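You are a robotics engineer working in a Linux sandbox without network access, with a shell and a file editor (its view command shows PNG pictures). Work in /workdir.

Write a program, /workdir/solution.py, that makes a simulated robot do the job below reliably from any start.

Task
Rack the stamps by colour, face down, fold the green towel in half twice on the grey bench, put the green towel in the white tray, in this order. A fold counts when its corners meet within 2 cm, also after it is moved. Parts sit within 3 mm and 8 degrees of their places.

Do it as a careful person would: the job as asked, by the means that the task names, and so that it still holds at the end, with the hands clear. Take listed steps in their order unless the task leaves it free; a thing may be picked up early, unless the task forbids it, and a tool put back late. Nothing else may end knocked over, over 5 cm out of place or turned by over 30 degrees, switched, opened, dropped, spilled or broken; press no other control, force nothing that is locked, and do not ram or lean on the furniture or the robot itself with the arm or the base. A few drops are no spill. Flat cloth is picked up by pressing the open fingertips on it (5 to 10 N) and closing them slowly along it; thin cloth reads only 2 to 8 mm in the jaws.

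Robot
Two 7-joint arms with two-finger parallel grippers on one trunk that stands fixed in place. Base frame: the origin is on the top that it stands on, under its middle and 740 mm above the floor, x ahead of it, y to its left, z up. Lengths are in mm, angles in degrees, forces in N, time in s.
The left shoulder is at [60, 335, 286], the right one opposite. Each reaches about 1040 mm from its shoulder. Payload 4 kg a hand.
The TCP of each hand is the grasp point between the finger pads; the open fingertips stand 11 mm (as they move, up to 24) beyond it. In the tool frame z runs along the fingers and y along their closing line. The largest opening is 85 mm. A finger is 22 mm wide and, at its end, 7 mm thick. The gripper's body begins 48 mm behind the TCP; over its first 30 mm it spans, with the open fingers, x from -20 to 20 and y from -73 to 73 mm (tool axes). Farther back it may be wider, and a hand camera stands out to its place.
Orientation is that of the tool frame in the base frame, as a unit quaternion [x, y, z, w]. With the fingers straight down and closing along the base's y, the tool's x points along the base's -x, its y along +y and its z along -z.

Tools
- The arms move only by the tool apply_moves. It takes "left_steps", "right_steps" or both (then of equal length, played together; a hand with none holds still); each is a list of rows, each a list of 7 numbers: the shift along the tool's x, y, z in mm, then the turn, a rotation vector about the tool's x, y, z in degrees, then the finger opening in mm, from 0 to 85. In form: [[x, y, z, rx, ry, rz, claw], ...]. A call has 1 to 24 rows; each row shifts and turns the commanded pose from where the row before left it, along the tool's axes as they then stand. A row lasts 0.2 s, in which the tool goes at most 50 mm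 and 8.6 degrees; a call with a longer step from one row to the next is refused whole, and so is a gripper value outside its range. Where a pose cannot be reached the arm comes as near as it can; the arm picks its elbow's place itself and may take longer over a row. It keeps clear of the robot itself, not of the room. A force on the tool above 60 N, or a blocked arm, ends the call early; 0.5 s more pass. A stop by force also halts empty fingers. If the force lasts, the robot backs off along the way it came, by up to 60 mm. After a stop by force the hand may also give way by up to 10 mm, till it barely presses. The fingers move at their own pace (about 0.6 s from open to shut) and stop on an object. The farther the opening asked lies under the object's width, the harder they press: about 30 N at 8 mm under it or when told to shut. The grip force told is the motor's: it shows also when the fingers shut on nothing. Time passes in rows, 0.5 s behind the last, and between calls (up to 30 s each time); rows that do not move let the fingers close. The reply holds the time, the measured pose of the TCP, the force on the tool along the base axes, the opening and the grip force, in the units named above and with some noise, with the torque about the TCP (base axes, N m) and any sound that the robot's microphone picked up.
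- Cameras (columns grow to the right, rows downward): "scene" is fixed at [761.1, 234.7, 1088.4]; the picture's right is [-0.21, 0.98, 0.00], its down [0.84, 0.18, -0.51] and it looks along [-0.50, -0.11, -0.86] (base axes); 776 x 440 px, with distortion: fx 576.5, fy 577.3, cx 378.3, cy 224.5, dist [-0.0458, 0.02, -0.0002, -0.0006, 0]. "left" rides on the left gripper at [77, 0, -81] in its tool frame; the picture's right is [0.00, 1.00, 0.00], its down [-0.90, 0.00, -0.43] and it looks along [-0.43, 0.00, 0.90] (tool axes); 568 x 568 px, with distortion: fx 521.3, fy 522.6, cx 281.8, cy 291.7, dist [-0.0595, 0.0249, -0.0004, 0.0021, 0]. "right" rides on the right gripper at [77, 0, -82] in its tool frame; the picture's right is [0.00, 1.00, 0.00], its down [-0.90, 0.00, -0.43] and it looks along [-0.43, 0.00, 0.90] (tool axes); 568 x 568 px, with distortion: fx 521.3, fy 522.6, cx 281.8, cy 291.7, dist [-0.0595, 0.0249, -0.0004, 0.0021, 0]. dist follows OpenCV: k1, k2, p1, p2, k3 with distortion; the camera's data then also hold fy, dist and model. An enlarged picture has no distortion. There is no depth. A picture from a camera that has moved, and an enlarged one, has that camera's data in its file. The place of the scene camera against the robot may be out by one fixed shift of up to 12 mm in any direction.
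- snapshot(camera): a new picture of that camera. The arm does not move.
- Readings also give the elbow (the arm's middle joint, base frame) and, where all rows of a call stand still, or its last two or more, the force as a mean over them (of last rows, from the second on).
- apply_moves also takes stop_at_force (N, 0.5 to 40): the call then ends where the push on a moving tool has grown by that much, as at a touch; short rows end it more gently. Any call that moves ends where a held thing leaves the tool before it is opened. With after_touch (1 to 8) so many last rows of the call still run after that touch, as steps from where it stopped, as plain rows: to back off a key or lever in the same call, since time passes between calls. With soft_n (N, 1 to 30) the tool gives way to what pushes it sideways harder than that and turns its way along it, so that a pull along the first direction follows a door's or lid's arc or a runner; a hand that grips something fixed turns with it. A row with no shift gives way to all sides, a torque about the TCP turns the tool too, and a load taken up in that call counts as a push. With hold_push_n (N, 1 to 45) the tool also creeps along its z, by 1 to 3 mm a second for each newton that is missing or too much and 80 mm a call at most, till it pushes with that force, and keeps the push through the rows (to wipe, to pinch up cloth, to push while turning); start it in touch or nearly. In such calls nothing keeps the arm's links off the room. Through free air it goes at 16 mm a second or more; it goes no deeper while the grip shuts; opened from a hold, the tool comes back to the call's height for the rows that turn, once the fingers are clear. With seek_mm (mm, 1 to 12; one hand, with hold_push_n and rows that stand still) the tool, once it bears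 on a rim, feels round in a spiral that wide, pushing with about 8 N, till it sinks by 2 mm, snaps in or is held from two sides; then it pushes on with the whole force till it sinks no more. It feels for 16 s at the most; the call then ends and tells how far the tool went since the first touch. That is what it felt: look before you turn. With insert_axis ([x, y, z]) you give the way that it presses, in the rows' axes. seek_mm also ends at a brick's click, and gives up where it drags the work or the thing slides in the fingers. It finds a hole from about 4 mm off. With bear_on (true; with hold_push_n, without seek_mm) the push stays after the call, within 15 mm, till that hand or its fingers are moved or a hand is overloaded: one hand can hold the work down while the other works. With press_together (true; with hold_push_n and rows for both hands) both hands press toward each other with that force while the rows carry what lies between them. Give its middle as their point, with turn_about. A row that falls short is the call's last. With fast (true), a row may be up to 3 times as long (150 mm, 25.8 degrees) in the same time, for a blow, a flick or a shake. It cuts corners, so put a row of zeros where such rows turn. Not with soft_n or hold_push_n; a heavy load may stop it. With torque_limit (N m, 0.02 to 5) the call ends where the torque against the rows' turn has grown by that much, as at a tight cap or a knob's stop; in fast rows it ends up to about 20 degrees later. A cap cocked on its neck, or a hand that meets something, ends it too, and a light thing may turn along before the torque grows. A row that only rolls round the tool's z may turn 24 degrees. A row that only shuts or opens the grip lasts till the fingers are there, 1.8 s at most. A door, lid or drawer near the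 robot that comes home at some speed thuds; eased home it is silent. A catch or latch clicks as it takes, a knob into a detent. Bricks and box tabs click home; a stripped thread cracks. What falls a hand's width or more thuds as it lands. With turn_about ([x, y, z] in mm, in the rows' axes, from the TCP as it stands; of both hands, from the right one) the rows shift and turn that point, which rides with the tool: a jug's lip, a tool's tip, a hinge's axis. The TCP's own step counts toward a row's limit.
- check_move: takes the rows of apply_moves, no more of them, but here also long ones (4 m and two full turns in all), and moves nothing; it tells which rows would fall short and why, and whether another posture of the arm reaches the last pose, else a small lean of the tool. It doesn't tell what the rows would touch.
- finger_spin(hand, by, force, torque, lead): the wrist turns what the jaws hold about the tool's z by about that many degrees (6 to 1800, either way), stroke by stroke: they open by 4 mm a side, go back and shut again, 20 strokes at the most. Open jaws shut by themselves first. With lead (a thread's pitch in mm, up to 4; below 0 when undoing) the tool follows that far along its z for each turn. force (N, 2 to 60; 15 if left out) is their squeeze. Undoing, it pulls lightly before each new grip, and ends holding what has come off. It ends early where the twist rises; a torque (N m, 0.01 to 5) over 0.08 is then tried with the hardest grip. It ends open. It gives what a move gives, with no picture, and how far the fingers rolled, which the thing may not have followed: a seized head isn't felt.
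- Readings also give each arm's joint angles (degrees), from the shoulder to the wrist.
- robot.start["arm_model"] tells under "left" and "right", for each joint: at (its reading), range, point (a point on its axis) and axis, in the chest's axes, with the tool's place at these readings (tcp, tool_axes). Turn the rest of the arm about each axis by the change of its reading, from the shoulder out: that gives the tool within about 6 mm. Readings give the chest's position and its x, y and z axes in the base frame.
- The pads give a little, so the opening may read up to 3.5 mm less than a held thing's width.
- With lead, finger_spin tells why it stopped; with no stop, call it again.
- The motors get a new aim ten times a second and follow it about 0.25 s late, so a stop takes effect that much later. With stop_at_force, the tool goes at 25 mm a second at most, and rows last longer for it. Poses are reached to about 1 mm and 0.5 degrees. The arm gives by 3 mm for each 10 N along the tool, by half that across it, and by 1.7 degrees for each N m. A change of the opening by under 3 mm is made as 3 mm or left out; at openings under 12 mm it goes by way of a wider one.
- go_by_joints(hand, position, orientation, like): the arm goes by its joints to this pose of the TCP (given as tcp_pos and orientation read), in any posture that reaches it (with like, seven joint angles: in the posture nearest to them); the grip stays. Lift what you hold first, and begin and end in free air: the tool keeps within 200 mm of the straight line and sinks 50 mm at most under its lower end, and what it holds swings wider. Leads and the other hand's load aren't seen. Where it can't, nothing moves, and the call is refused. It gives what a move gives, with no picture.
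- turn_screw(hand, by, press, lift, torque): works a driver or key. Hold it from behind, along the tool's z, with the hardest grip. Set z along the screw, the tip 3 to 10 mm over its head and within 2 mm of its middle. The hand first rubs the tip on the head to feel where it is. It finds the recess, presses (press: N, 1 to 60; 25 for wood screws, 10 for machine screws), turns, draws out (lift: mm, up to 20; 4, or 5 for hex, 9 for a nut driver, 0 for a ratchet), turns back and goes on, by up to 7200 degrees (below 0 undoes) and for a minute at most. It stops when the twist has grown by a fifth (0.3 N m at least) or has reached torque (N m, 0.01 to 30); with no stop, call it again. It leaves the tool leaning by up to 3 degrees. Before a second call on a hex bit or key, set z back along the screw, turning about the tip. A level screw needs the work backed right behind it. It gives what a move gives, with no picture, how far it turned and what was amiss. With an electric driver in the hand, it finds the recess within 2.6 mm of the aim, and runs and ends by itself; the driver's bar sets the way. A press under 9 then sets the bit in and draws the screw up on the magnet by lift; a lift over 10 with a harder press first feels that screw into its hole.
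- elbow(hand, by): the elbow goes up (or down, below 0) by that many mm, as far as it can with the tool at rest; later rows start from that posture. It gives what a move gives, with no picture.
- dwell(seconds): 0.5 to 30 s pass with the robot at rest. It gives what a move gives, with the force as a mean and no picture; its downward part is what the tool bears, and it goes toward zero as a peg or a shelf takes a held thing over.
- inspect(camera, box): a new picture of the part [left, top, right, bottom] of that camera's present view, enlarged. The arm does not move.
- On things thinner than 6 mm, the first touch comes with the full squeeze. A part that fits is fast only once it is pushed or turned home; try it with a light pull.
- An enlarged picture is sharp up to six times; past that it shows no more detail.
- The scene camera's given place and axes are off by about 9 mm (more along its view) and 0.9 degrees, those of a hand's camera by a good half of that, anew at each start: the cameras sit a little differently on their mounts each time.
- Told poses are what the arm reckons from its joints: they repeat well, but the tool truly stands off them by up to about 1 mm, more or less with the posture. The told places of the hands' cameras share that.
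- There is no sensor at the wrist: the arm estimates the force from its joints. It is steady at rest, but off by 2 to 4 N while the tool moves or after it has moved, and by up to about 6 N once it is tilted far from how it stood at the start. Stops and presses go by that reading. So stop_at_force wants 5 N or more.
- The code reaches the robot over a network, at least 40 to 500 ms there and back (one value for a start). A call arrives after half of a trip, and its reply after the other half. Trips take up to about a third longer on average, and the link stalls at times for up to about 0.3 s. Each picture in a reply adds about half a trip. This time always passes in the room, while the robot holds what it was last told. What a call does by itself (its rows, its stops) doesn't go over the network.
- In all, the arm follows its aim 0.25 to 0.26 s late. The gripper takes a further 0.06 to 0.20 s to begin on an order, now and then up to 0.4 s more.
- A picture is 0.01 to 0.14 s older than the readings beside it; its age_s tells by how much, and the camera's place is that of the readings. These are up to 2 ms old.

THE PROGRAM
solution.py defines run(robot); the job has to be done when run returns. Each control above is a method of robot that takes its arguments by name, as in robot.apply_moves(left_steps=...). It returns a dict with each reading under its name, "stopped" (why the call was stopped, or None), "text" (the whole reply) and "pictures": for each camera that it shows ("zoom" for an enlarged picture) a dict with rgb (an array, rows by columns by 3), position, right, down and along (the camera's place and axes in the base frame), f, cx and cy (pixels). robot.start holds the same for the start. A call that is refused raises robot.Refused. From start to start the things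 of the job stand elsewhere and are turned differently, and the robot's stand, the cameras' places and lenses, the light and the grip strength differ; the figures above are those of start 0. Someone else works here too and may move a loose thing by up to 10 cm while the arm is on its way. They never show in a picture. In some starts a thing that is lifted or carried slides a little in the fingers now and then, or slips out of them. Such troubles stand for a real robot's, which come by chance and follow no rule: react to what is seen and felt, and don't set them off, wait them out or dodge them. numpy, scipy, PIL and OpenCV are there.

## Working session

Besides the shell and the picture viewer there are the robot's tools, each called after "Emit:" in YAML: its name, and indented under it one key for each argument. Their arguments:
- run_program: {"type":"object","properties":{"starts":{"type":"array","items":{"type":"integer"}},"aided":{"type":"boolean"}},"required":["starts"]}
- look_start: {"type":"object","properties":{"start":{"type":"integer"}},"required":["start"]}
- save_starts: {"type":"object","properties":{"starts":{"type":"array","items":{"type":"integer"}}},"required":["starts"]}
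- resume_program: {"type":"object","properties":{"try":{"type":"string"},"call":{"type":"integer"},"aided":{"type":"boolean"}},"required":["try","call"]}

Start 0 reads:
t: 0.0
left_tcp_pos: [435.1, 149.2, 347.6]
left_orientation: [-0.001, 1.0, 0.0, 0.0]
left_wrist_force: [0.0, 0.0, 0.0]
left_torque: [0.0, 0.0, 0.0]
left_grip_width: 85.3
left_finger_force: 0.0
left_joint angles: [0.0, 17.8, -35.9, 81.3, 10.4, 84.2, 144.3]
left_elbow: [185.0, 337.0, 688.1]
right_tcp_pos: [423.8, -178.6, 304.3]
right_orientation: [0.0, 1.0, 0.0, 0.001]
right_wrist_force: [0.0, 0.0, 0.0]
right_torque: [0.0, 0.0, 0.0]
right_grip_width: 85.3
right_finger_force: 0.0
right_joint angles: [-12.2, 17.8, -46.4, 91.7, 13.2, 76.1, 144.1]
right_elbow: [179.8, -363.0, 687.9]
chest position: [-0.0, -0.1, 285.9]
chest axes: [[1.0, 0.0004, 0.0], [-0.0004, 1.0, 0.0], [0.0, 0.0, 1.0]]
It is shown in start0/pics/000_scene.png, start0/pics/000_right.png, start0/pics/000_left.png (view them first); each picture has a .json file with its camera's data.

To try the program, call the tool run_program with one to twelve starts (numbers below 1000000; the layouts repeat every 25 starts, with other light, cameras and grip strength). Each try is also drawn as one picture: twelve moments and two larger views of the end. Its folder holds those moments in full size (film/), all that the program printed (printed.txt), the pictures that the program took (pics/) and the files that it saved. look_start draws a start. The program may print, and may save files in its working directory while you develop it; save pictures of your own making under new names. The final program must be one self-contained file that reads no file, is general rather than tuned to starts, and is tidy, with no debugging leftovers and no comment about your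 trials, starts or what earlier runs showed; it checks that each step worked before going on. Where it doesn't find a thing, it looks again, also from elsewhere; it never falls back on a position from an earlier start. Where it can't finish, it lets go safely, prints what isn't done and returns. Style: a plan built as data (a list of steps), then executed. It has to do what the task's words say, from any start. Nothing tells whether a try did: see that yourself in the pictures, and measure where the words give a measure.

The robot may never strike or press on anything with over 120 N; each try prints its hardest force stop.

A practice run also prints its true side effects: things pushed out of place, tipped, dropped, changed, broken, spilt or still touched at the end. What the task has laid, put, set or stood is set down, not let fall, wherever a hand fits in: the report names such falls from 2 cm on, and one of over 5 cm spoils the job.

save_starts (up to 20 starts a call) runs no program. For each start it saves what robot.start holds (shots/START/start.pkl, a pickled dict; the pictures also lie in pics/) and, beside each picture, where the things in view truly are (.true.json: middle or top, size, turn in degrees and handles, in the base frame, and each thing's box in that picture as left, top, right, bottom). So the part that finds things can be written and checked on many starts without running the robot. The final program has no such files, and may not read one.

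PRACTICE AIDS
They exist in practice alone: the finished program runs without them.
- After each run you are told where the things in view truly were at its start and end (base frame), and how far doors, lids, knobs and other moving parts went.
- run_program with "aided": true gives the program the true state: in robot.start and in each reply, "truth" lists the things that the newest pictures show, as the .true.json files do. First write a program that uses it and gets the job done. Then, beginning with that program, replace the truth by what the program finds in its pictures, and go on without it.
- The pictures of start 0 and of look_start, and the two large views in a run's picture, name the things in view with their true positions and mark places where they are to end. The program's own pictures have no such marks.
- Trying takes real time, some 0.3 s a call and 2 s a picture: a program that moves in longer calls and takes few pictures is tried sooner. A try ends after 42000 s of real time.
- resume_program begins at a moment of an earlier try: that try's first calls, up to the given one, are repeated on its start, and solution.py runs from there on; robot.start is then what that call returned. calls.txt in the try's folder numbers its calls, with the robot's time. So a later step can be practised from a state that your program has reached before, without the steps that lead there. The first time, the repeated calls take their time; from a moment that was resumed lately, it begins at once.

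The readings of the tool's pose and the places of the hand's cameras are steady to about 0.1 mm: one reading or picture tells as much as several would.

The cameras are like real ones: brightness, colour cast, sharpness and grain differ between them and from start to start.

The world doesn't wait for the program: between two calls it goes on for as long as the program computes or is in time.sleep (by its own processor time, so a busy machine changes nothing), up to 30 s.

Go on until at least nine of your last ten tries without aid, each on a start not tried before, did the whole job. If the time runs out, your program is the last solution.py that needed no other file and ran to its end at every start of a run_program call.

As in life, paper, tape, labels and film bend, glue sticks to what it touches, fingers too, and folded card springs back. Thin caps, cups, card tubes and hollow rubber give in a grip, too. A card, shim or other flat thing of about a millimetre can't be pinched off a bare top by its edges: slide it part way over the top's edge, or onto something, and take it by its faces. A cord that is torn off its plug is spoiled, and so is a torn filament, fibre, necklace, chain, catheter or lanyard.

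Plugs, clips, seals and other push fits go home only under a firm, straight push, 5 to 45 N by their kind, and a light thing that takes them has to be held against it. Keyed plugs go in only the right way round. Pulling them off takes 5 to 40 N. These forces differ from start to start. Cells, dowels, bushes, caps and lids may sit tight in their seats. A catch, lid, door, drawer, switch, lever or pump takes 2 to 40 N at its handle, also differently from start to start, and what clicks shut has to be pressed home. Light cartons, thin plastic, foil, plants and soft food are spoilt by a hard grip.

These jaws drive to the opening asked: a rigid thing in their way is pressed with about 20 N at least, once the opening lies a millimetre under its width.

```bash
cd /workdir; ls -laR . | head -50; cat start0/pics/*.json; nproc; python3 -V
```

```text
.:
total 16
drwxr-xr-x  4 agent agent 4096 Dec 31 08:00 .
drwxr-xr-x 22 root  root  4096 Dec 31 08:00 ..
drwxr-xr-x  2 agent agent 4096 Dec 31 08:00 pics
drwxr-xr-x  3 agent agent 4096 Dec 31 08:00 start0

./pics:
total 8
drwxr-xr-x 2 agent agent 4096 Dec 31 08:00 .
drwxr-xr-x 4 agent agent 4096 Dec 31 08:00 ..

./start0:
total 12
drwxr-xr-x 3 agent agent 4096 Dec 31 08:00 .
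drwxr-xr-x 4 agent agent 4096 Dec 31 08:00 ..
drwxr-xr-x 2 agent agent 4096 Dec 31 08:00 pics

./start0/pics:
total 1156
drwxr-xr-x 2 agent agent   4096 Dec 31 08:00 .
drwxr-xr-x 3 agent agent   4096 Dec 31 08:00 ..
-rw-r--r-- 1 agent agent    272 Jan  1  1970 000_left.json
-rw-r--r-- 1 agent agent 403060 Jan  1  1970 000_left.png
-rw-r--r-- 1 agent agent    271 Jan  1  1970 000_right.json
-rw-r--r-- 1 agent agent 330889 Jan  1  1970 000_right.png
-rw-r--r-- 1 agent agent    272 Jan  1  1970 000_scene.json
-rw-r--r-- 1 agent agent 425573 Jan  1  1970 000_scene.png
{"position": [357.8, 148.9, 429.1], "right": [-0.001, 1.0, -0.0009], "down": [0.9024, 0.0013, 0.4308], "along": [0.4308, -0.0004, -0.9025], "f": 521.3, "cx": 281.8, "cy": 291.7, "fy": 522.6, "dist": [-0.0595, 0.0249, -0.0004, 0.0021, 0], "model": "radial", "age_s": 0.045}{"position": [346.8, -178.5, 386.6], "right": [-0.001, 1.0, -0.0007], "down": [0.902, 0.0012, 0.4317], "along": [0.4317, -0.0003, -0.902], "f": 521.3, "cx": 281.8, "cy": 291.7, "fy": 522.6, "dist": [-0.0595, 0.0249, -0.0004, 0.0021, 0], "model": "radial", "age_s": 0.037}{"position": [761.1, 234.7, 1088.4], "right": [-0.2104, 0.9776, 0.0], "down": [0.839, 0.1806, -0.5133], "along": [-0.5018, -0.108, -0.8582], "f": 576.5, "cx": 378.3, "cy": 224.5, "fy": 577.3, "dist": [-0.0458, 0.02, -0.0002, -0.0006, 0], "model": "radial", "age_s": 0.093}2
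Python 3.13.15
```

View /workdir/start0/pics/000_scene.png

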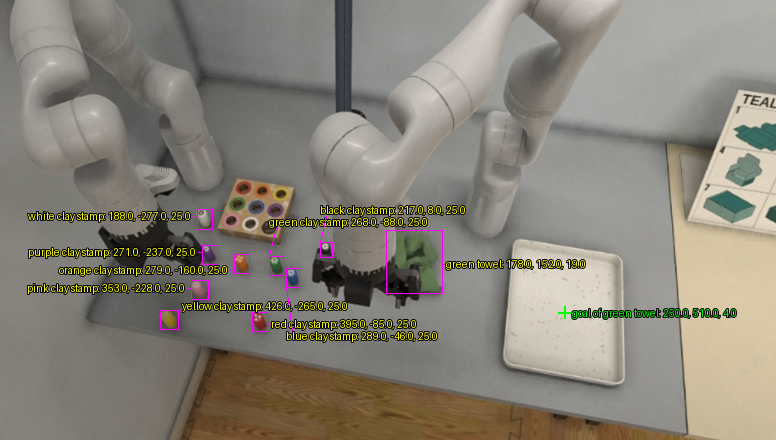

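View /workdir/start0/pics/000_left.png

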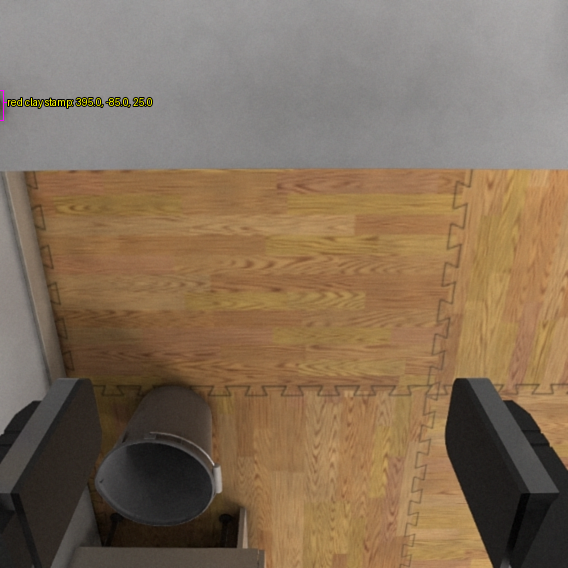

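View /workdir/start0/pics/000_right.png

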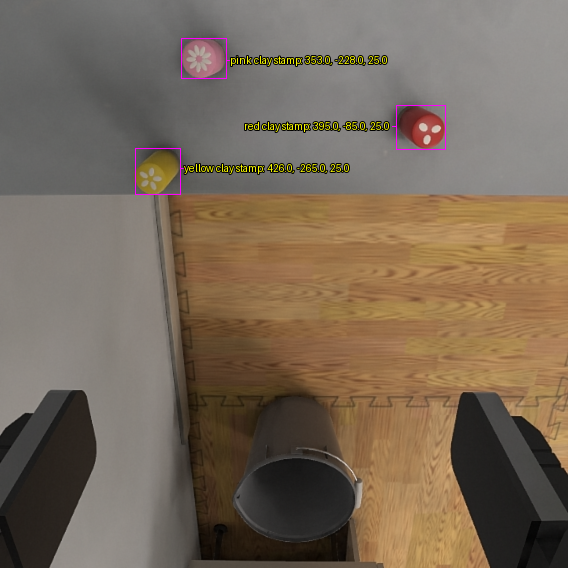

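Emit:
save_starts:
  starts: [0,1,2,3,4,5,6,7,8,9,10,11]

```text
shots/0: start.pkl, pics/000_scene.true.json, pics/000_right.true.json, pics/000_left.true.json
shots/1: start.pkl, pics/000_scene.true.json, pics/000_right.true.json, pics/000_left.true.json
shots/2: start.pkl, pics/000_scene.true.json, pics/000_right.true.json, pics/000_left.true.json
shots/3: start.pkl, pics/000_scene.true.json, pics/000_right.true.json, pics/000_left.true.json
shots/4: start.pkl, pics/000_scene.true.json, pics/000_right.true.json, pics/000_left.true.json
shots/5: start.pkl, pics/000_scene.true.json, pics/000_right.true.json, pics/000_left.true.json
shots/6: start.pkl, pics/000_scene.true.json, pics/000_right.true.json, pics/000_left.true.json
shots/7: start.pkl, pics/000_scene.true.json, pics/000_right.true.json, pics/000_left.true.json
shots/8: start.pkl, pics/000_scene.true.json, pics/000_right.true.json, pics/000_left.true.json
shots/9: start.pkl, pics/000_scene.true.json, pics/000_right.true.json, pics/000_left.true.json
shots/10: start.pkl, pics/000_scene.true.json, pics/000_right.true.json, pics/000_left.true.json
shots/11: start.pkl, pics/000_scene.true.json, pics/000_right.true.json, pics/000_left.true.json
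```

Emit:
look_start:
  start: 1

```text
t: 0.0
left_tcp_pos: [494.0, 321.8, 251.1]
left_orientation: [-0.001, 1.0, 0.0, 0.0]
left_wrist_force: [0.0, 0.0, 0.0]
left_torque: [0.0, 0.0, 0.0]
left_grip_width: 85.2
left_finger_force: 0.2
left_joint angles: [-39.0, 34.5, -65.6, 91.1, 32.2, 75.6, 148.8]
left_elbow: [236.0, 484.0, 635.8]
right_tcp_pos: [439.5, -137.3, 348.5]
right_orientation: [-0.001, 1.0, 0.001, 0.001]
right_wrist_force: [0.0, 0.0, 0.0]
right_torque: [0.0, 0.0, 0.0]
right_grip_width: 85.2
right_finger_force: 0.0
right_joint angles: [4.4, 18.3, -31.9, 79.8, 9.6, 84.5, 144.3]
right_elbow: [188.9, -326.1, 685.9]
chest position: [0.1, -0.0, 285.8]
chest axes: [[1.0, 0.0004, 0.0], [-0.0004, 1.0, 0.0], [0.0, 0.0, 1.0]]
pictures: runs/002_start1/pics/000_scene.png, runs/002_start1/pics/000_right.png, runs/002_start1/pics/000_left.png
```

Emit:
save_starts:
  starts: [12,13,14,15,16,17,18,19,20,21,22,23,24]

```text
shots/12: start.pkl, pics/000_scene.true.json, pics/000_right.true.json, pics/000_left.true.json
shots/13: start.pkl, pics/000_scene.true.json, pics/000_right.true.json, pics/000_left.true.json
shots/14: start.pkl, pics/000_scene.true.json, pics/000_right.true.json, pics/000_left.true.json
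shots/15: start.pkl, pics/000_scene.true.json, pics/000_right.true.json, pics/000_left.true.json
shots/16: start.pkl, pics/000_scene.true.json, pics/000_right.true.json, pics/000_left.true.json
shots/17: start.pkl, pics/000_scene.true.json, pics/000_right.true.json, pics/000_left.true.json
shots/18: start.pkl, pics/000_scene.true.json, pics/000_right.true.json, pics/000_left.true.json
shots/19: start.pkl, pics/000_scene.true.json, pics/000_right.true.json, pics/000_left.true.json
shots/20: start.pkl, pics/000_scene.true.json, pics/000_right.true.json, pics/000_left.true.json
shots/21: start.pkl, pics/000_scene.true.json, pics/000_right.true.json, pics/000_left.true.json
shots/22: start.pkl, pics/000_scene.true.json, pics/000_right.true.json, pics/000_left.true.json
shots/23: start.pkl, pics/000_scene.true.json, pics/000_right.true.json, pics/000_left.true.json
shots/24: start.pkl, pics/000_scene.true.json, pics/000_right.true.json, pics/000_left.true.json
```

```bash
cd /workdir; ls shots/0 shots/0/pics; cat shots/0/pics/000_scene.true.json; echo; python3 -c "
import pickle
d=pickle.load(open('shots/0/start.pkl','rb'))
for k,v in d.items():
    if k=='pictures':
        for c,p in v.items(): print(c,{a:(b if a!='rgb' else b.shape) for a,b in p.items()})
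    else: print(k,v)
"
```

```text
shots/0:
pics
start.pkl

shots/0/pics:
000_left.json
000_left.png
000_left.true.json
000_right.json
000_right.png
000_right.true.json
000_scene.json
000_scene.png
000_scene.true.json
{"time_s": 0.0, "things": [{"name": "red clay stamp", "centre": [395.0, -85.0, 25.0], "size": [22.0, 22.0, 50.0], "yaw": 113.0, "tilt": 0, "foot_top_z": [0.0, 50.0], "box": [252, 312, 267, 331]}, {"name": "orange clay stamp", "centre": [279.0, -160.0, 25.0], "size": [22.0, 22.0, 50.0], "yaw": 35.0, "tilt": 0, "foot_top_z": [0.0, 50.0], "box": [234, 254, 249, 273]}, {"name": "yellow clay stamp", "centre": [426.0, -265.0, 25.0], "size": [22.0, 22.0, 50.0], "yaw": 19.0, "tilt": 0, "foot_top_z": [0.0, 50.0], "box": [160, 310, 178, 329]}, {"name": "green clay stamp", "centre": [268.0, -88.0, 25.0], "size": [22.0, 22.0, 50.0], "yaw": 104.0, "tilt": 0, "foot_top_z": [0.0, 50.0], "box": [269, 256, 283, 275]}, {"name": "blue clay stamp", "centre": [289.0, -46.0, 25.0], "size": [22.0, 22.0, 50.0], "yaw": -169.0, "tilt": 0, "foot_top_z": [0.0, 50.0], "box": [286, 268, 299, 287]}, {"name": "purple clay stamp", "centre": [271.0, -237.0, 25.0], "size": [22.0, 22.0, 50.0], "yaw": -82.0, "tilt": 0, "foot_top_z": [0.0, 50.0], "box": [202, 245, 217, 264]}, {"name": "pink clay stamp", "centre": [353.0, -228.0, 25.0], "size": [22.0, 22.0, 50.0], "yaw": -128.0, "tilt": 0, "foot_top_z": [0.0, 50.0], "box": [191, 280, 208, 299]}, {"name": "white clay stamp", "centre": [188.0, -277.0, 25.0], "size": [22.0, 22.0, 50.0], "yaw": -42.0, "tilt": 0, "foot_top_z": [0.0, 50.0], "box": [197, 209, 212, 229]}, {"name": "black clay stamp", "centre": [217.0, 8.0, 25.0], "size": [22.0, 22.0, 50.0], "yaw": 40.0, "tilt": 0, "foot_top_z": [0.0, 50.0], "box": [320, 242, 332, 257]}, {"name": "green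 towel", "centre": [178.0, 152.0, 19.0], "corners": [[37.0, 133.0, 14.0], [115.0, 54.0, 1.0], [271.0, 147.0, 32.0], [254.0, 259.0, 2.0]], "top_z": 55.0, "own_corners": [[239.0, 262.0, 1.0], [172.0, 189.0, 1.0], [37.0, 133.0, 14.0], [115.0, 54.0, 1.0]], "lies_open": 0.22, "box": [386, 230, 442, 293]}, {"name": "grey bench", "top": [100.0, 150.0, 0.0], "size": [1190.0, 690.0], "yaw": 90.0}, {"name": "towel tray", "top": [250.0, 510.0, 4.0], "size": [216.0, 266.0], "yaw": 90.0}]}
stopped None
text t: 0.0
left_tcp_pos: [435.1, 149.2, 347.6]
left_orientation: [-0.001, 1.0, 0.0, 0.0]
left_wrist_force: [0.0, 0.0, 0.0]
left_torque: [0.0, 0.0, 0.0]
left_grip_width: 85.3
left_finger_force: 0.0
left_joint angles: [0.0, 17.8, -35.9, 81.3, 10.4, 84.2, 144.3]
left_elbow: [185.0, 337.0, 688.1]
right_tcp_pos: [423.8, -178.6, 304.3]
right_orientation: [0.0, 1.0, 0.0, 0.001]
right_wrist_force: [0.0, 0.0, 0.0]
right_torque: [0.0, 0.0, 0.0]
right_grip_width: 85.3
right_finger_force: 0.0
right_joint angles: [-12.2, 17.8, -46.4, 91.7, 13.2, 76.1, 144.1]
right_elbow: [179.8, -363.0, 687.9]
chest position: [-0.0, -0.1, 285.9]
chest axes: [[1.0, 0.0004, 0.0], [-0.0004, 1.0, 0.0], [0.0, 0.0, 1.0]]
t 0.0
left_tcp_pos [435.1, 149.2, 347.6]
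left_orientation [-0.001, 1.0, 0.0, 0.0]
left_wrist_force [0.0, 0.0, 0.0]
left_torque [0.0, 0.0, 0.0]
left_grip_width 85.3
left_finger_force 0.0
left_joint angles [0.0, 17.8, -35.9, 81.3, 10.4, 84.2, 144.3]
left_elbow [185.0, 337.0, 688.1]
right_tcp_pos [423.8, -178.6, 304.3]
right_orientation [0.0, 1.0, 0.0, 0.001]
right_wrist_force [0.0, 0.0, 0.0]
right_torque [0.0, 0.0, 0.0]
right_grip_width 85.3
right_finger_force 0.0
right_joint angles [-12.2, 17.8, -46.4, 91.7, 13.2, 76.1, 144.1]
right_elbow [179.8, -363.0, 687.9]
chest position [-0.0, -0.1, 285.9]
chest axes [[1.0, 0.0004, 0.0], [-0.0004, 1.0, 0.0], [0.0, 0.0, 1.0]]
scene {'position': array([ 761.1,  234.7, 1088.4]), 'right': array([-0.2104,  0.9776,  0.    ]), 'down': array([ 0.839 ,  0.1806, -0.5133]), 'along': array([-0.5018, -0.108 , -0.8582]), 'f': 576.5, 'cx': 378.3, 'cy': 224.5, 'fy': 577.3, 'dist': array([-0.0458,  0.02  , -0.0002, -0.0006,  0.    ]), 'model': 'radial', 'age_s': 0.093, 'rgb': (440, 776, 3)}
right {'position': array([ 346.8, -178.5,  386.6]), 'right': array([-1.e-03,  1.e+00, -7.e-04]), 'down': array([0.902 , 0.0012, 0.4317]), 'along': array([ 4.317e-01, -3.000e-04, -9.020e-01]), 'f': 521.3, 'cx': 281.8, 'cy': 291.7, 'fy': 522.6, 'dist': array([-0.0595,  0.0249, -0.0004,  0.0021,  0.    ]), 'model': 'radial', 'age_s': 0.037, 'rgb': (568, 568, 3)}
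left {'position': array([357.8, 148.9, 429.1]), 'right': array([-1.e-03,  1.e+00, -9.e-04]), 'down': array([0.9024, 0.0013, 0.4308]), 'along': array([ 4.308e-01, -4.000e-04, -9.025e-01]), 'f': 521.3, 'cx': 281.8, 'cy': 291.7, 'fy': 522.6, 'dist': array([-0.0595,  0.0249, -0.0004,  0.0021,  0.    ]), 'model': 'radial', 'age_s': 0.045, 'rgb': (568, 568, 3)}
arm_model {'left': {'at': [0.01, 17.79, -35.93, 81.31, 10.4, 84.23, 144.28], 'range': [[-175.0, 175.0], [-126.0, 126.0], [-175.0, 175.0], [2.0, 145.0], [-175.0, 175.0], [-117.0, 117.0], [-175.0, 175.0]], 'point': [[60.0, 330.0, -128.3], [60.0, 335.4, 0.0], [124.3, 341.7, 200.4], [185.0, 336.6, 401.8], [349.9, 210.5, 382.0], [435.4, 148.9, 371.3], [435.3, 148.8, 203.8]], 'axis': [[0.0, 0.0, -1.0], [0.0001, 1.0, 0.0], [0.3055, 0.0, 0.9522], [0.5589, 0.8097, -0.1793], [0.8082, -0.5802, -0.1007], [0.5832, 0.8123, 0.0003], [0.0, 0.0003, -1.0]], 'slides': [False, False, False, False, False, False, False], 'tcp': [435.3, 148.8, 61.8], 'tool_axes': [[-1.0, -0.0008, 0.0], [-0.0008, 1.0, 0.0003], [0.0, 0.0003, -1.0]]}, 'right': {'at': [-12.22, 17.82, -46.36, 91.73, 13.21, 76.06, 144.07], 'range': [[-175.0, 175.0], [-126.0, 126.0], [-175.0, 175.0], [2.0, 145.0], [-175.0, 175.0], [-117.0, 117.0], [-175.0, 175.0]], 'point': [[60.0, -330.0, -128.3], [58.9, -335.3, 0.0], [120.4, -355.1, 200.3], [180.0, -363.5, 402.0], [340.4, -239.5, 353.5], [423.6, -179.0, 328.1], [423.7, -178.8, 160.6]], 'axis': [[0.0, 0.0, 1.0], [0.2116, 0.9774, 0.0], [-0.2991, 0.0647, -0.952], [-0.5273, 0.8203, 0.2214], [-0.7859, -0.5699, 0.2398], [-0.5872, 0.8095, -0.0004], [-0.0012, -0.0004, 1.0]], 'slides': [False, False, False, False, False, False, False], 'tcp': [423.8, -178.7, 18.6], 'tool_axes': [[-1.0, -0.0005, -0.0012], [-0.0005, 1.0, 0.0004], [0.0012, 0.0004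, -1.0]]}}
```

View /workdir/runs/002_start1/pics/000_scene.png

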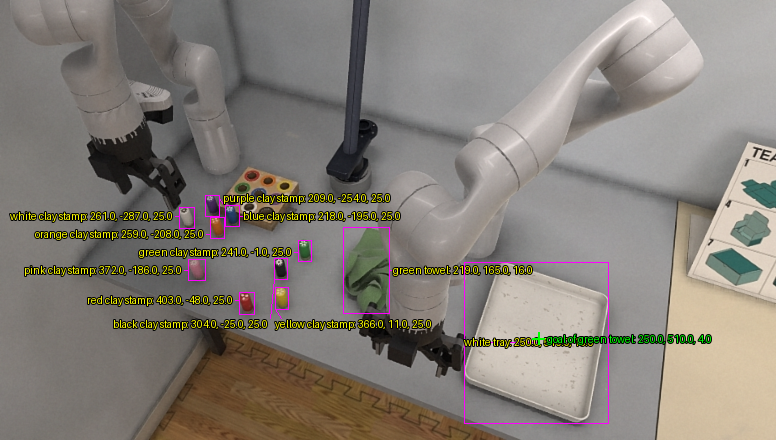

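```bash
cd /workdir; python3 -c "
import json,glob,pickle
import numpy as np
from PIL import Image
for s in range(25):
    seen={}
    for c in ['scene','left','right']:
        try:
            for t in json.load(open(f'shots/{s}/pics/000_{c}.true.json'))['things']: seen[t['name']]=t
        except Exception as e: print(e)
    print('==',s, ' '.join(f\"{n.split()[0]}({t['centre'][0]:.0f},{t['centre'][1]:.0f},{t['centre'][2]:.0f},t{t['tilt']})\" for n,t in seen.items() if n.endswith('clay stamp')), set(tuple(t['size']) for n,t in seen.items() if n.endswith('clay stamp')))
    for n,t in seen.items():
        if not n.endswith('clay stamp'): print('    ',{k:v for k,v in t.items() if k!='box'})
"
```

```text
== 0 red(395,-85,25,t0) orange(279,-160,25,t0) yellow(426,-265,25,t0) green(268,-88,25,t0) blue(289,-46,25,t0) purple(271,-237,25,t0) pink(353,-228,25,t0) white(188,-277,25,t0) black(217,8,25,t0) {(22.0, 22.0, 50.0)}
     {'name': 'green towel', 'centre': [178.0, 152.0, 19.0], 'corners': [[37.0, 133.0, 14.0], [115.0, 54.0, 1.0], [271.0, 147.0, 32.0], [254.0, 259.0, 2.0]], 'top_z': 55.0, 'own_corners': [[239.0, 262.0, 1.0], [172.0, 189.0, 1.0], [37.0, 133.0, 14.0], [115.0, 54.0, 1.0]], 'lies_open': 0.22}
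     {'name': 'grey bench', 'top': [100.0, 150.0, 0.0], 'size': [1190.0, 690.0], 'yaw': 90.0}
     {'name': 'towel tray', 'top': [250.0, 510.0, 4.0], 'size': [216.0, 266.0], 'yaw': 90.0}
== 1 red(403,-48,25,t0) orange(259,-208,25,t0) yellow(366,11,25,t0) green(241,-1,25,t0) blue(218,-195,25,t0) purple(209,-254,25,t0) pink(372,-186,25,t0) white(261,-287,25,t0) black(304,-25,25,t0) {(22.0, 22.0, 50.0)}
     {'name': 'green towel', 'centre': [219.0, 165.0, 16.0], 'corners': [[84.0, 241.0, 1.0], [115.0, 91.0, 1.0], [292.0, 119.0, 31.0], [335.0, 195.0, 1.0]], 'top_z': 54.0, 'own_corners': [[335.0, 195.0, 1.0], [240.0, 190.0, 1.0], [84.0, 241.0, 1.0], [115.0, 91.0, 1.0]], 'lies_open': 0.25}
     {'name': 'towel tray', 'top': [250.0, 510.0, 4.0], 'size': [216.0, 266.0], 'yaw': 90.0}
     {'name': 'white tray', 'centre': [250.0, 510.0, 15.0], 'size': [230.0, 280.0, 30.0], 'yaw': 90.0, 'tilt': 0, 'foot_top_z': [0.0, 30.0]}
== 2 red(369,-4,25,t0) orange(207,-249,25,t0) yellow(292,-328,25,t0) green(294,-65,25,t0) blue(223,-165,25,t0) purple(262,-270,25,t0) pink(315,-395,25,t0) white(346,-259,25,t0) black(242,-42,25,t0) {(22.0, 22.0, 50.0)}
     {'name': 'green towel', 'centre': [132.0, 188.0, 20.0], 'corners': [[-5.0, 208.0, 1.0], [64.0, 81.0, 3.0], [210.0, 160.0, 6.0], [221.0, 278.0, 1.0]], 'top_z': 63.0, 'own_corners': [[221.0, 278.0, 1.0], [135.0, 227.0, 1.0], [-5.0, 208.0, 1.0], [129.0, 86.0, 1.0]], 'lies_open': 0.26}
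     {'name': 'towel tray', 'top': [250.0, 510.0, 4.0], 'size': [216.0, 266.0], 'yaw': 90.0}
== 3 red(371,-33,25,t0) orange(188,-269,25,t0) yellow(309,-105,25,t0) green(246,41,25,t0) blue(248,-110,25,t0) purple(346,-204,25,t0) pink(338,-390,25,t0) white(240,-380,25,t0) black(242,-228,25,t0) {(22.0, 22.0, 50.0)}
     {'name': 'green towel', 'centre': [134.0, 170.0, 21.0], 'corners': [[-6.0, 146.0, 15.0], [120.0, 37.0, 1.0], [223.0, 265.0, 16.0], [207.0, 275.0, 1.0]], 'top_z': 65.0, 'own_corners': [[207.0, 275.0, 1.0], [110.0, 201.0, 2.0], [-6.0, 146.0, 15.0], [120.0, 37.0, 1.0]], 'lies_open': 0.25}
     {'name': 'towel tray', 'top': [250.0, 510.0, 4.0], 'size': [216.0, 266.0], 'yaw': 90.0}
== 4 red(376,12,25,t0) orange(278,-166,25,t0) yellow(414,-240,25,t0) green(301,-48,25,t0) blue(180,-36,25,t0) purple(267,-259,25,t0) pink(355,-327,25,t0) white(366,-237,25,t0) black(362,-69,25,t0) {(22.0, 22.0, 50.0)}
     {'name': 'green towel', 'centre': [213.0, 193.0, 18.0], 'corners': [[93.0, 211.0, 4.0], [74.0, 160.0, 1.0], [266.0, 92.0, 1.0], [279.0, 290.0, 1.0]], 'top_z': 57.0, 'own_corners': [[279.0, 290.0, 1.0], [212.0, 219.0, 1.0], [74.0, 160.0, 1.0], [266.0, 92.0, 1.0]], 'lies_open': 0.24}
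     {'name': 'towel tray', 'top': [250.0, 510.0, 4.0], 'size': [216.0, 266.0], 'yaw': 90.0}
== 5 red(407,-3,25,t0) orange(205,-285,25,t0) yellow(303,-49,25,t0) green(208,-75,25,t0) blue(253,-256,25,t0) purple(272,-113,25,t0) pink(386,-247,25,t0) white(287,-352,25,t0) black(387,-99,25,t0) {(22.0, 22.0, 50.0)}
     {'name': 'green towel', 'centre': [183.0, 141.0, 22.0], 'corners': [[41.0, 182.0, 1.0], [123.0, 45.0, 1.0], [302.0, 182.0, 9.0], [296.0, 192.0, 1.0]], 'top_z': 70.0, 'own_corners': [[296.0, 192.0, 1.0], [171.0, 183.0, 1.0], [41.0, 182.0, 1.0], [108.0, 52.0, 1.0]], 'lies_open': 0.23}
     {'name': 'grey bench', 'top': [100.0, 150.0, 0.0], 'size': [1190.0, 690.0], 'yaw': 90.0}
     {'name': 'towel tray', 'top': [250.0, 510.0, 4.0], 'size': [216.0, 266.0], 'yaw': 90.0}
== 6 red(399,-126,25,t0) orange(211,-328,25,t0) yellow(414,-191,25,t0) green(323,-8,25,t0) blue(228,-150,25,t0) purple(245,-205,25,t0) pink(333,-214,25,t0) white(242,-255,25,t0) black(276,-149,25,t0) {(22.0, 22.0, 50.0)}
     {'name': 'green towel', 'centre': [182.0, 167.0, 20.0], 'corners': [[62.0, 97.0, 4.0], [216.0, 10.0, 1.0], [273.0, 261.0, 1.0], [148.0, 259.0, 14.0]], 'top_z': 67.0, 'own_corners': [[273.0, 261.0, 1.0], [187.0, 207.0, 1.0], [37.0, 146.0, 1.0], [216.0, 10.0, 1.0]], 'lies_open': 0.31}
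     {'name': 'grey bench', 'top': [100.0, 150.0, 0.0], 'size': [1190.0, 690.0], 'yaw': 90.0}
     {'name': 'towel tray', 'top': [250.0, 510.0, 4.0], 'size': [216.0, 266.0], 'yaw': 90.0}
== 7 red(385,-158,25,t0) orange(305,-275,25,t0) yellow(352,-202,25,t0) green(277,1,25,t0) blue(264,-126,25,t0) purple(222,-287,25,t0) pink(432,-317,25,t0) white(364,-313,25,t0) black(399,-104,25,t0) {(22.0, 22.0, 50.0)}
     {'name': 'green towel', 'centre': [218.0, 164.0, 20.0], 'corners': [[104.0, 132.0, 7.0], [229.0, 60.0, 1.0], [330.0, 208.0, 1.0], [93.0, 228.0, 1.0]], 'top_z': 65.0, 'own_corners': [[330.0, 208.0, 1.0], [239.0, 188.0, 1.0], [93.0, 228.0, 1.0], [229.0, 60.0, 1.0]], 'lies_open': 0.25}
     {'name': 'towel tray', 'top': [250.0, 510.0, 4.0], 'size': [216.0, 266.0], 'yaw': 90.0}
== 8 red(276,43,25,t0) orange(145,-313,25,t0) yellow(377,-142,25,t0) green(220,-27,25,t0) blue(235,-145,25,t0) purple(294,-156,25,t0) pink(367,-225,25,t0) white(249,-292,25,t0) black(221,-74,25,t0) {(22.0, 22.0, 50.0)}
     {'name': 'green towel', 'centre': [113.0, 172.0, 20.0], 'corners': [[-22.0, 244.0, 1.0], [31.0, 55.0, 1.0], [187.0, 120.0, 21.0], [229.0, 218.0, 1.0]], 'top_z': 66.0, 'own_corners': [[229.0, 218.0, 1.0], [136.0, 203.0, 1.0], [-22.0, 244.0, 1.0], [31.0, 55.0, 1.0]], 'lies_open': 0.28}
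     {'name': 'towel tray', 'top': [250.0, 510.0, 4.0], 'size': [216.0, 266.0], 'yaw': 90.0}
== 9 red(332,25,25,t0) orange(249,-235,25,t0) yellow(356,-112,25,t0) green(219,-13,25,t0) blue(248,-94,25,t0) purple(294,-176,25,t0) pink(411,-188,25,t0) white(240,-182,25,t0) black(361,83,25,t0) {(22.0, 22.0, 50.0)}
     {'name': 'green towel', 'centre': [166.0, 168.0, 19.0], 'corners': [[26.0, 97.0, 5.0], [149.0, 32.0, 1.0], [281.0, 223.0, 13.0], [159.0, 274.0, 17.0]], 'top_z': 62.0, 'own_corners': [[277.0, 230.0, 1.0], [161.0, 210.0, 2.0], [15.0, 207.0, 1.0], [135.0, 27.0, 1.0]], 'lies_open': 0.35}
     {'name': 'grey bench', 'top': [100.0, 150.0, 0.0], 'size': [1190.0, 690.0], 'yaw': 90.0}
     {'name': 'towel tray', 'top': [250.0, 510.0, 4.0], 'size': [216.0, 266.0], 'yaw': 90.0}
     {'name': 'white tray', 'centre': [250.0, 510.0, 15.0], 'size': [230.0, 280.0, 30.0], 'yaw': 90.0, 'tilt': 0, 'foot_top_z': [0.0, 30.0]}
== 10 red(310,-48,25,t0) orange(193,-313,25,t0) yellow(378,-194,25,t0) green(319,44,25,t0) blue(249,-153,25,t0) purple(262,-314,25,t0) pink(421,-192,25,t0) white(330,-189,25,t0) black(388,-42,25,t0) {(22.0, 22.0, 50.0)}
     {'name': 'green towel', 'centre': [150.0, 173.0, 21.0], 'corners': [[1.0, 138.0, 1.0], [200.0, 54.0, 1.0], [242.0, 264.0, 1.0], [127.0, 262.0, 7.0]], 'top_z': 64.0, 'own_corners': [[242.0, 264.0, 1.0], [156.0, 212.0, 1.0], [1.0, 138.0, 1.0], [200.0, 54.0, 1.0]], 'lies_open': 0.28}
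     {'name': 'grey bench', 'top': [100.0, 150.0, 0.0], 'size': [1190.0, 690.0], 'yaw': 90.0}
     {'name': 'towel tray', 'top': [250.0, 510.0, 4.0], 'size': [216.0, 266.0], 'yaw': 90.0}
     {'name': 'white tray', 'centre': [250.0, 510.0, 15.0], 'size': [230.0, 280.0, 30.0], 'yaw': 90.0, 'tilt': 0, 'foot_top_z': [0.0, 30.0]}
== 11 red(379,22,25,t0) orange(219,-219,25,t0) yellow(418,-142,25,t0) green(225,56,25,t0) blue(243,-175,25,t0) purple(286,-94,25,t0) pink(306,-178,25,t0) white(226,-129,25,t0) black(272,-17,25,t0) {(22.0, 22.0, 50.0)}
     {'name': 'green towel', 'centre': [122.0, 140.0, 19.0], 'corners': [[19.0, 75.0, 1.0], [126.0, 10.0, 1.0], [227.0, 203.0, 1.0], [-5.0, 187.0, 1.0]], 'top_z': 60.0, 'own_corners': [[227.0, 203.0, 1.0], [135.0, 174.0, 1.0], [-5.0, 187.0, 1.0], [126.0, 10.0, 1.0]], 'lies_open': 0.28}
     {'name': 'towel tray', 'top': [250.0, 510.0, 4.0], 'size': [216.0, 266.0], 'yaw': 90.0}
== 12 red(382,-82,25,t0) orange(306,-110,25,t0) yellow(387,-182,25,t0) green(255,-56,25,t0) blue(270,-207,25,t0) purple(234,-294,25,t0) pink(343,-248,25,t0) white(327,-166,25,t0) black(231,-127,25,t0) {(22.0, 22.0, 50.0)}
     {'name': 'green towel', 'centre': [197.0, 190.0, 22.0], 'corners': [[45.0, 202.0, 5.0], [157.0, 43.0, 1.0], [298.0, 252.0, 1.0], [205.0, 275.0, 34.0]], 'top_z': 72.0, 'own_corners': [[298.0, 252.0, 1.0], [200.0, 219.0, 1.0], [59.0, 237.0, 1.0], [157.0, 43.0, 1.0]], 'lies_open': 0.28}
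     {'name': 'towel tray', 'top': [250.0, 510.0, 4.0], 'size': [216.0, 266.0], 'yaw': 90.0}
== 13 red(337,-38,25,t0) orange(75,-256,25,t0) yellow(268,-307,25,t0) green(229,-112,25,t0) blue(226,-226,25,t0) purple(323,-157,25,t0) pink(367,-250,25,t0) white(240,-163,25,t0) black(240,18,25,t0) {(22.0, 22.0, 50.0)}
     {'name': 'green towel', 'centre': [179.0, 123.0, 20.0], 'corners': [[12.0, 123.0, 1.0], [120.0, 16.0, 1.0], [296.0, 171.0, 1.0], [192.0, 216.0, 22.0]], 'top_z': 63.0, 'own_corners': [[291.0, 185.0, 1.0], [193.0, 156.0, 1.0], [12.0, 123.0, 1.0], [120.0, 16.0, 1.0]], 'lies_open': 0.27}
     {'name': 'grey bench', 'top': [100.0, 150.0, 0.0], 'size': [1190.0, 690.0], 'yaw': 90.0}
     {'name': 'towel tray', 'top': [250.0, 510.0, 4.0], 'size': [216.0, 266.0], 'yaw': 90.0}
== 14 red(355,-64,25,t0) orange(178,-294,25,t0) yellow(302,-68,25,t0) green(218,-116,25,t0) blue(204,-59,25,t0) purple(341,-181,25,t0) pink(356,-286,25,t0) white(231,-243,25,t0) black(355,6,25,t0) {(22.0, 22.0, 50.0)}
     {'name': 'green towel', 'centre': [200.0, 170.0, 17.0], 'corners': [[43.0, 146.0, 5.0], [248.0, 22.0, 1.0], [277.0, 265.0, 1.0], [154.0, 251.0, 21.0]], 'top_z': 65.0, 'own_corners': [[277.0, 265.0, 1.0], [185.0, 202.0, 1.0], [48.0, 164.0, 1.0], [248.0, 22.0, 1.0]], 'lies_open': 0.31}
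     {'name': 'grey bench', 'top': [100.0, 150.0, 0.0], 'size': [1190.0, 690.0], 'yaw': 90.0}
     {'name': 'towel tray', 'top': [250.0, 510.0, 4.0], 'size': [216.0, 266.0], 'yaw': 90.0}
== 15 red(283,-9,25,t0) orange(226,-230,25,t0) yellow(268,-311,25,t0) green(243,-69,25,t0) blue(218,-139,25,t0) purple(359,-152,25,t0) pink(409,-131,25,t0) white(407,-176,25,t0) black(325,-48,25,t0) {(22.0, 22.0, 50.0)}
     {'name': 'green towel', 'centre': [161.0, 199.0, 23.0], 'corners': [[57.0, 271.0, 5.0], [109.0, 70.0, 1.0], [230.0, 159.0, 5.0], [286.0, 245.0, 6.0]], 'top_z': 73.0, 'own_corners': [[286.0, 245.0, 6.0], [169.0, 243.0, 1.0], [57.0, 271.0, 5.0], [109.0, 70.0, 1.0]], 'lies_open': 0.26}
     {'name': 'towel tray', 'top': [250.0, 510.0, 4.0], 'size': [216.0, 266.0], 'yaw': 90.0}
== 16 red(316,-28,25,t0) orange(303,-355,25,t0) yellow(405,-93,25,t0) green(223,-42,25,t0) blue(276,-136,25,t0) purple(378,-177,25,t0) pink(343,-308,25,t0) white(191,-300,25,t0) black(317,-101,25,t0) {(22.0, 22.0, 50.0)}
     {'name': 'green towel', 'centre': [175.0, 174.0, 21.0], 'corners': [[30.0, 185.0, 12.0], [182.0, 55.0, 6.0], [255.0, 146.0, 11.0], [259.0, 277.0, 1.0]], 'top_z': 64.0, 'own_corners': [[259.0, 277.0, 1.0], [177.0, 217.0, 1.0], [30.0, 185.0, 12.0], [186.0, 86.0, 1.0]], 'lies_open': 0.25}
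     {'name': 'towel tray', 'top': [250.0, 510.0, 4.0], 'size': [216.0, 266.0], 'yaw': 90.0}
     {'name': 'white tray', 'centre': [250.0, 510.0, 15.0], 'size': [230.0, 280.0, 30.0], 'yaw': 90.0, 'tilt': 0, 'foot_top_z': [0.0, 30.0]}
== 17 red(338,-52,25,t0) orange(176,-295,25,t0) yellow(336,-246,25,t0) green(222,15,25,t0) blue(381,-101,25,t0) purple(220,-213,25,t0) pink(402,-274,25,t0) white(310,-374,25,t0) black(282,-140,25,t0) {(22.0, 22.0, 50.0)}
     {'name': 'green towel', 'centre': [209.0, 184.0, 18.0], 'corners': [[61.0, 228.0, 9.0], [133.0, 51.0, 18.0], [328.0, 239.0, 2.0], [237.0, 279.0, 28.0]], 'top_z': 66.0, 'own_corners': [[318.0, 251.0, 1.0], [208.0, 225.0, 1.0], [61.0, 228.0, 9.0], [128.0, 68.0, 1.0]], 'lies_open': 0.28}
     {'name': 'grey bench', 'top': [100.0, 150.0, 0.0], 'size': [1190.0, 690.0], 'yaw': 90.0}
     {'name': 'towel tray', 'top': [250.0, 510.0, 4.0], 'size': [216.0, 266.0], 'yaw': 90.0}
== 18 red(265,-38,25,t0) orange(240,-220,25,t0) yellow(371,-77,25,t0) green(179,-42,25,t0) blue(220,-168,25,t0) purple(335,-133,25,t0) pink(292,-298,25,t0) white(196,-345,25,t0) black(274,-137,25,t0) {(22.0, 22.0, 50.0)}
     {'name': 'green towel', 'centre': [160.0, 160.0, 19.0], 'corners': [[11.0, 178.0, 1.0], [107.0, 18.0, 25.0], [240.0, 150.0, 14.0], [250.0, 249.0, 1.0]], 'top_z': 65.0, 'own_corners': [[250.0, 249.0, 1.0], [161.0, 201.0, 1.0], [11.0, 178.0, 1.0], [166.0, 1.0, 1.0]], 'lies_open': 0.3}
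     {'name': 'grey bench', 'top': [100.0, 150.0, 0.0], 'size': [1190.0, 690.0], 'yaw': 90.0}
     {'name': 'towel tray', 'top': [250.0, 510.0, 4.0], 'size': [216.0, 266.0], 'yaw': 90.0}
== 19 red(283,29,25,t0) orange(161,-307,25,t0) yellow(325,-60,25,t0) green(265,-22,25,t0) blue(228,-160,25,t0) purple(391,-76,25,t0) pink(401,-144,25,t0) white(377,-252,25,t0) black(380,-30,25,t0) {(22.0, 22.0, 50.0)}
     {'name': 'green towel', 'centre': [198.0, 180.0, 18.0], 'corners': [[45.0, 202.0, 7.0], [142.0, 63.0, 1.0], [278.0, 154.0, 38.0], [293.0, 256.0, 1.0]], 'top_z': 59.0, 'own_corners': [[293.0, 256.0, 1.0], [191.0, 213.0, 1.0], [45.0, 202.0, 7.0], [142.0, 63.0, 1.0]], 'lies_open': 0.24}
     {'name': 'grey bench', 'top': [100.0, 150.0, 0.0], 'size': [1190.0, 690.0], 'yaw': 90.0}
     {'name': 'towel tray', 'top': [250.0, 510.0, 4.0], 'size': [216.0, 266.0], 'yaw': 90.0}
     {'name': 'white tray', 'centre': [250.0, 510.0, 15.0], 'size': [230.0, 280.0, 30.0], 'yaw': 90.0, 'tilt': 0, 'foot_top_z': [0.0, 30.0]}
== 20 red(404,-58,25,t0) orange(213,-247,25,t0) yellow(397,-170,25,t0) green(222,-106,25,t0) blue(225,-151,25,t0) purple(298,-206,25,t0) pink(375,-364,25,t0) white(385,-254,25,t0) black(352,-133,25,t0) {(22.0, 22.0, 50.0)}
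     {'name': 'green towel', 'centre': [187.0, 153.0, 19.0], 'corners': [[54.0, 183.0, 1.0], [165.0, -4.0, 1.0], [298.0, 202.0, 14.0], [143.0, 240.0, 22.0]], 'top_z': 66.0, 'own_corners': [[283.0, 218.0, 1.0], [162.0, 209.0, 1.0], [57.0, 199.0, 1.0], [165.0, -4.0, 1.0]], 'lies_open': 0.3}
     {'name': 'grey bench', 'top': [100.0, 150.0, 0.0], 'size': [1190.0, 690.0], 'yaw': 90.0}
     {'name': 'towel tray', 'top': [250.0, 510.0, 4.0], 'size': [216.0, 266.0], 'yaw': 90.0}
== 21 red(410,-84,25,t0) orange(145,-282,25,t0) yellow(307,-147,25,t0) green(289,38,25,t0) blue(261,-91,25,t0) purple(381,-168,25,t0) pink(321,-191,25,t0) white(263,-373,25,t0) black(218,12,25,t0) {(22.0, 22.0, 50.0)}
     {'name': 'green towel', 'centre': [202.0, 169.0, 18.0], 'corners': [[53.0, 237.0, 1.0], [163.0, 85.0, 28.0], [314.0, 170.0, 26.0], [318.0, 224.0, 1.0]], 'top_z': 56.0, 'own_corners': [[318.0, 224.0, 1.0], [219.0, 210.0, 1.0], [53.0, 237.0, 1.0], [157.0, 105.0, 31.0]], 'lies_open': 0.23}
     {'name': 'towel tray', 'top': [250.0, 510.0, 4.0], 'size': [216.0, 266.0], 'yaw': 90.0}
== 22 red(392,-22,25,t0) orange(311,-103,25,t0) yellow(399,-126,25,t0) green(267,-31,25,t0) blue(230,-119,25,t0) purple(333,-192,25,t0) pink(383,-203,25,t0) white(386,-246,25,t0) black(366,53,25,t0) {(22.0, 22.0, 50.0)}
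     {'name': 'green towel', 'centre': [169.0, 193.0, 20.0], 'corners': [[19.0, 158.0, 1.0], [141.0, 77.0, 11.0], [258.0, 177.0, 14.0], [220.0, 310.0, 2.0]], 'top_z': 62.0, 'own_corners': [[220.0, 310.0, 2.0], [157.0, 240.0, 1.0], [21.0, 177.0, 1.0], [184.0, 107.0, 1.0]], 'lies_open': 0.25}
     {'name': 'grey bench', 'top': [100.0, 150.0, 0.0], 'size': [1190.0, 690.0], 'yaw': 90.0}
     {'name': 'towel tray', 'top': [250.0, 510.0, 4.0], 'size': [216.0, 266.0], 'yaw': 90.0}
== 23 red(351,-158,25,t0) orange(220,-210,25,t0) yellow(417,-212,25,t0) green(269,-57,25,t0) blue(220,-122,25,t0) purple(190,-291,25,t0) pink(391,-310,25,t0) white(228,-375,25,t0) black(371,-51,25,t0) {(22.0, 22.0, 50.0)}
     {'name': 'green towel', 'centre': [124.0, 187.0, 24.0], 'corners': [[0.0, 221.0, 36.0], [91.0, 47.0, 1.0], [227.0, 241.0, 1.0], [123.0, 278.0, 18.0]], 'top_z': 75.0, 'own_corners': [[227.0, 241.0, 1.0], [111.0, 231.0, 2.0], [23.0, 242.0, 10.0], [91.0, 47.0, 1.0]], 'lies_open': 0.26}
     {'name': 'towel tray', 'top': [250.0, 510.0, 4.0], 'size': [216.0, 266.0], 'yaw': 90.0}
== 24 red(366,-119,25,t0) orange(272,-146,25,t0) yellow(309,-306,25,t0) green(302,-3,25,t0) blue(300,-52,25,t0) purple(295,-199,25,t0) pink(418,-270,25,t0) white(274,-262,25,t0) black(377,13,25,t0) {(22.0, 22.0, 50.0)}
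     {'name': 'green towel', 'centre': [166.0, 172.0, 19.0], 'corners': [[52.0, 136.0, 1.0], [197.0, 72.0, 9.0], [289.0, 213.0, 3.0], [59.0, 254.0, 13.0]], 'top_z': 61.0, 'own_corners': [[289.0, 213.0, 3.0], [189.0, 203.0, 1.0], [59.0, 254.0, 13.0], [126.0, 107.0, 1.0]], 'lies_open': 0.24}
     {'name': 'towel tray', 'top': [250.0, 510.0, 4.0], 'size': [216.0, 266.0], 'yaw': 90.0}
```

```bash
cd /workdir; mkdir -p view; python3 -c "
import json,glob,pickle
import numpy as np
from PIL import Image
for k in range(3):
    M=Image.new('RGB',(1980,1140))
    for i in range(9):
        s=k*9+i
        if s>24: break
        d=pickle.load(open(f'shots/{s}/start.pkl','rb'))
        im=Image.fromarray(d['pictures']['scene']['rgb']).crop((40,60,700,440))
        M.paste(im,((i%3)*660,(i//3)*380))
    M.save(f'view/m{k}.png')
"
```

```text
(no output)
```

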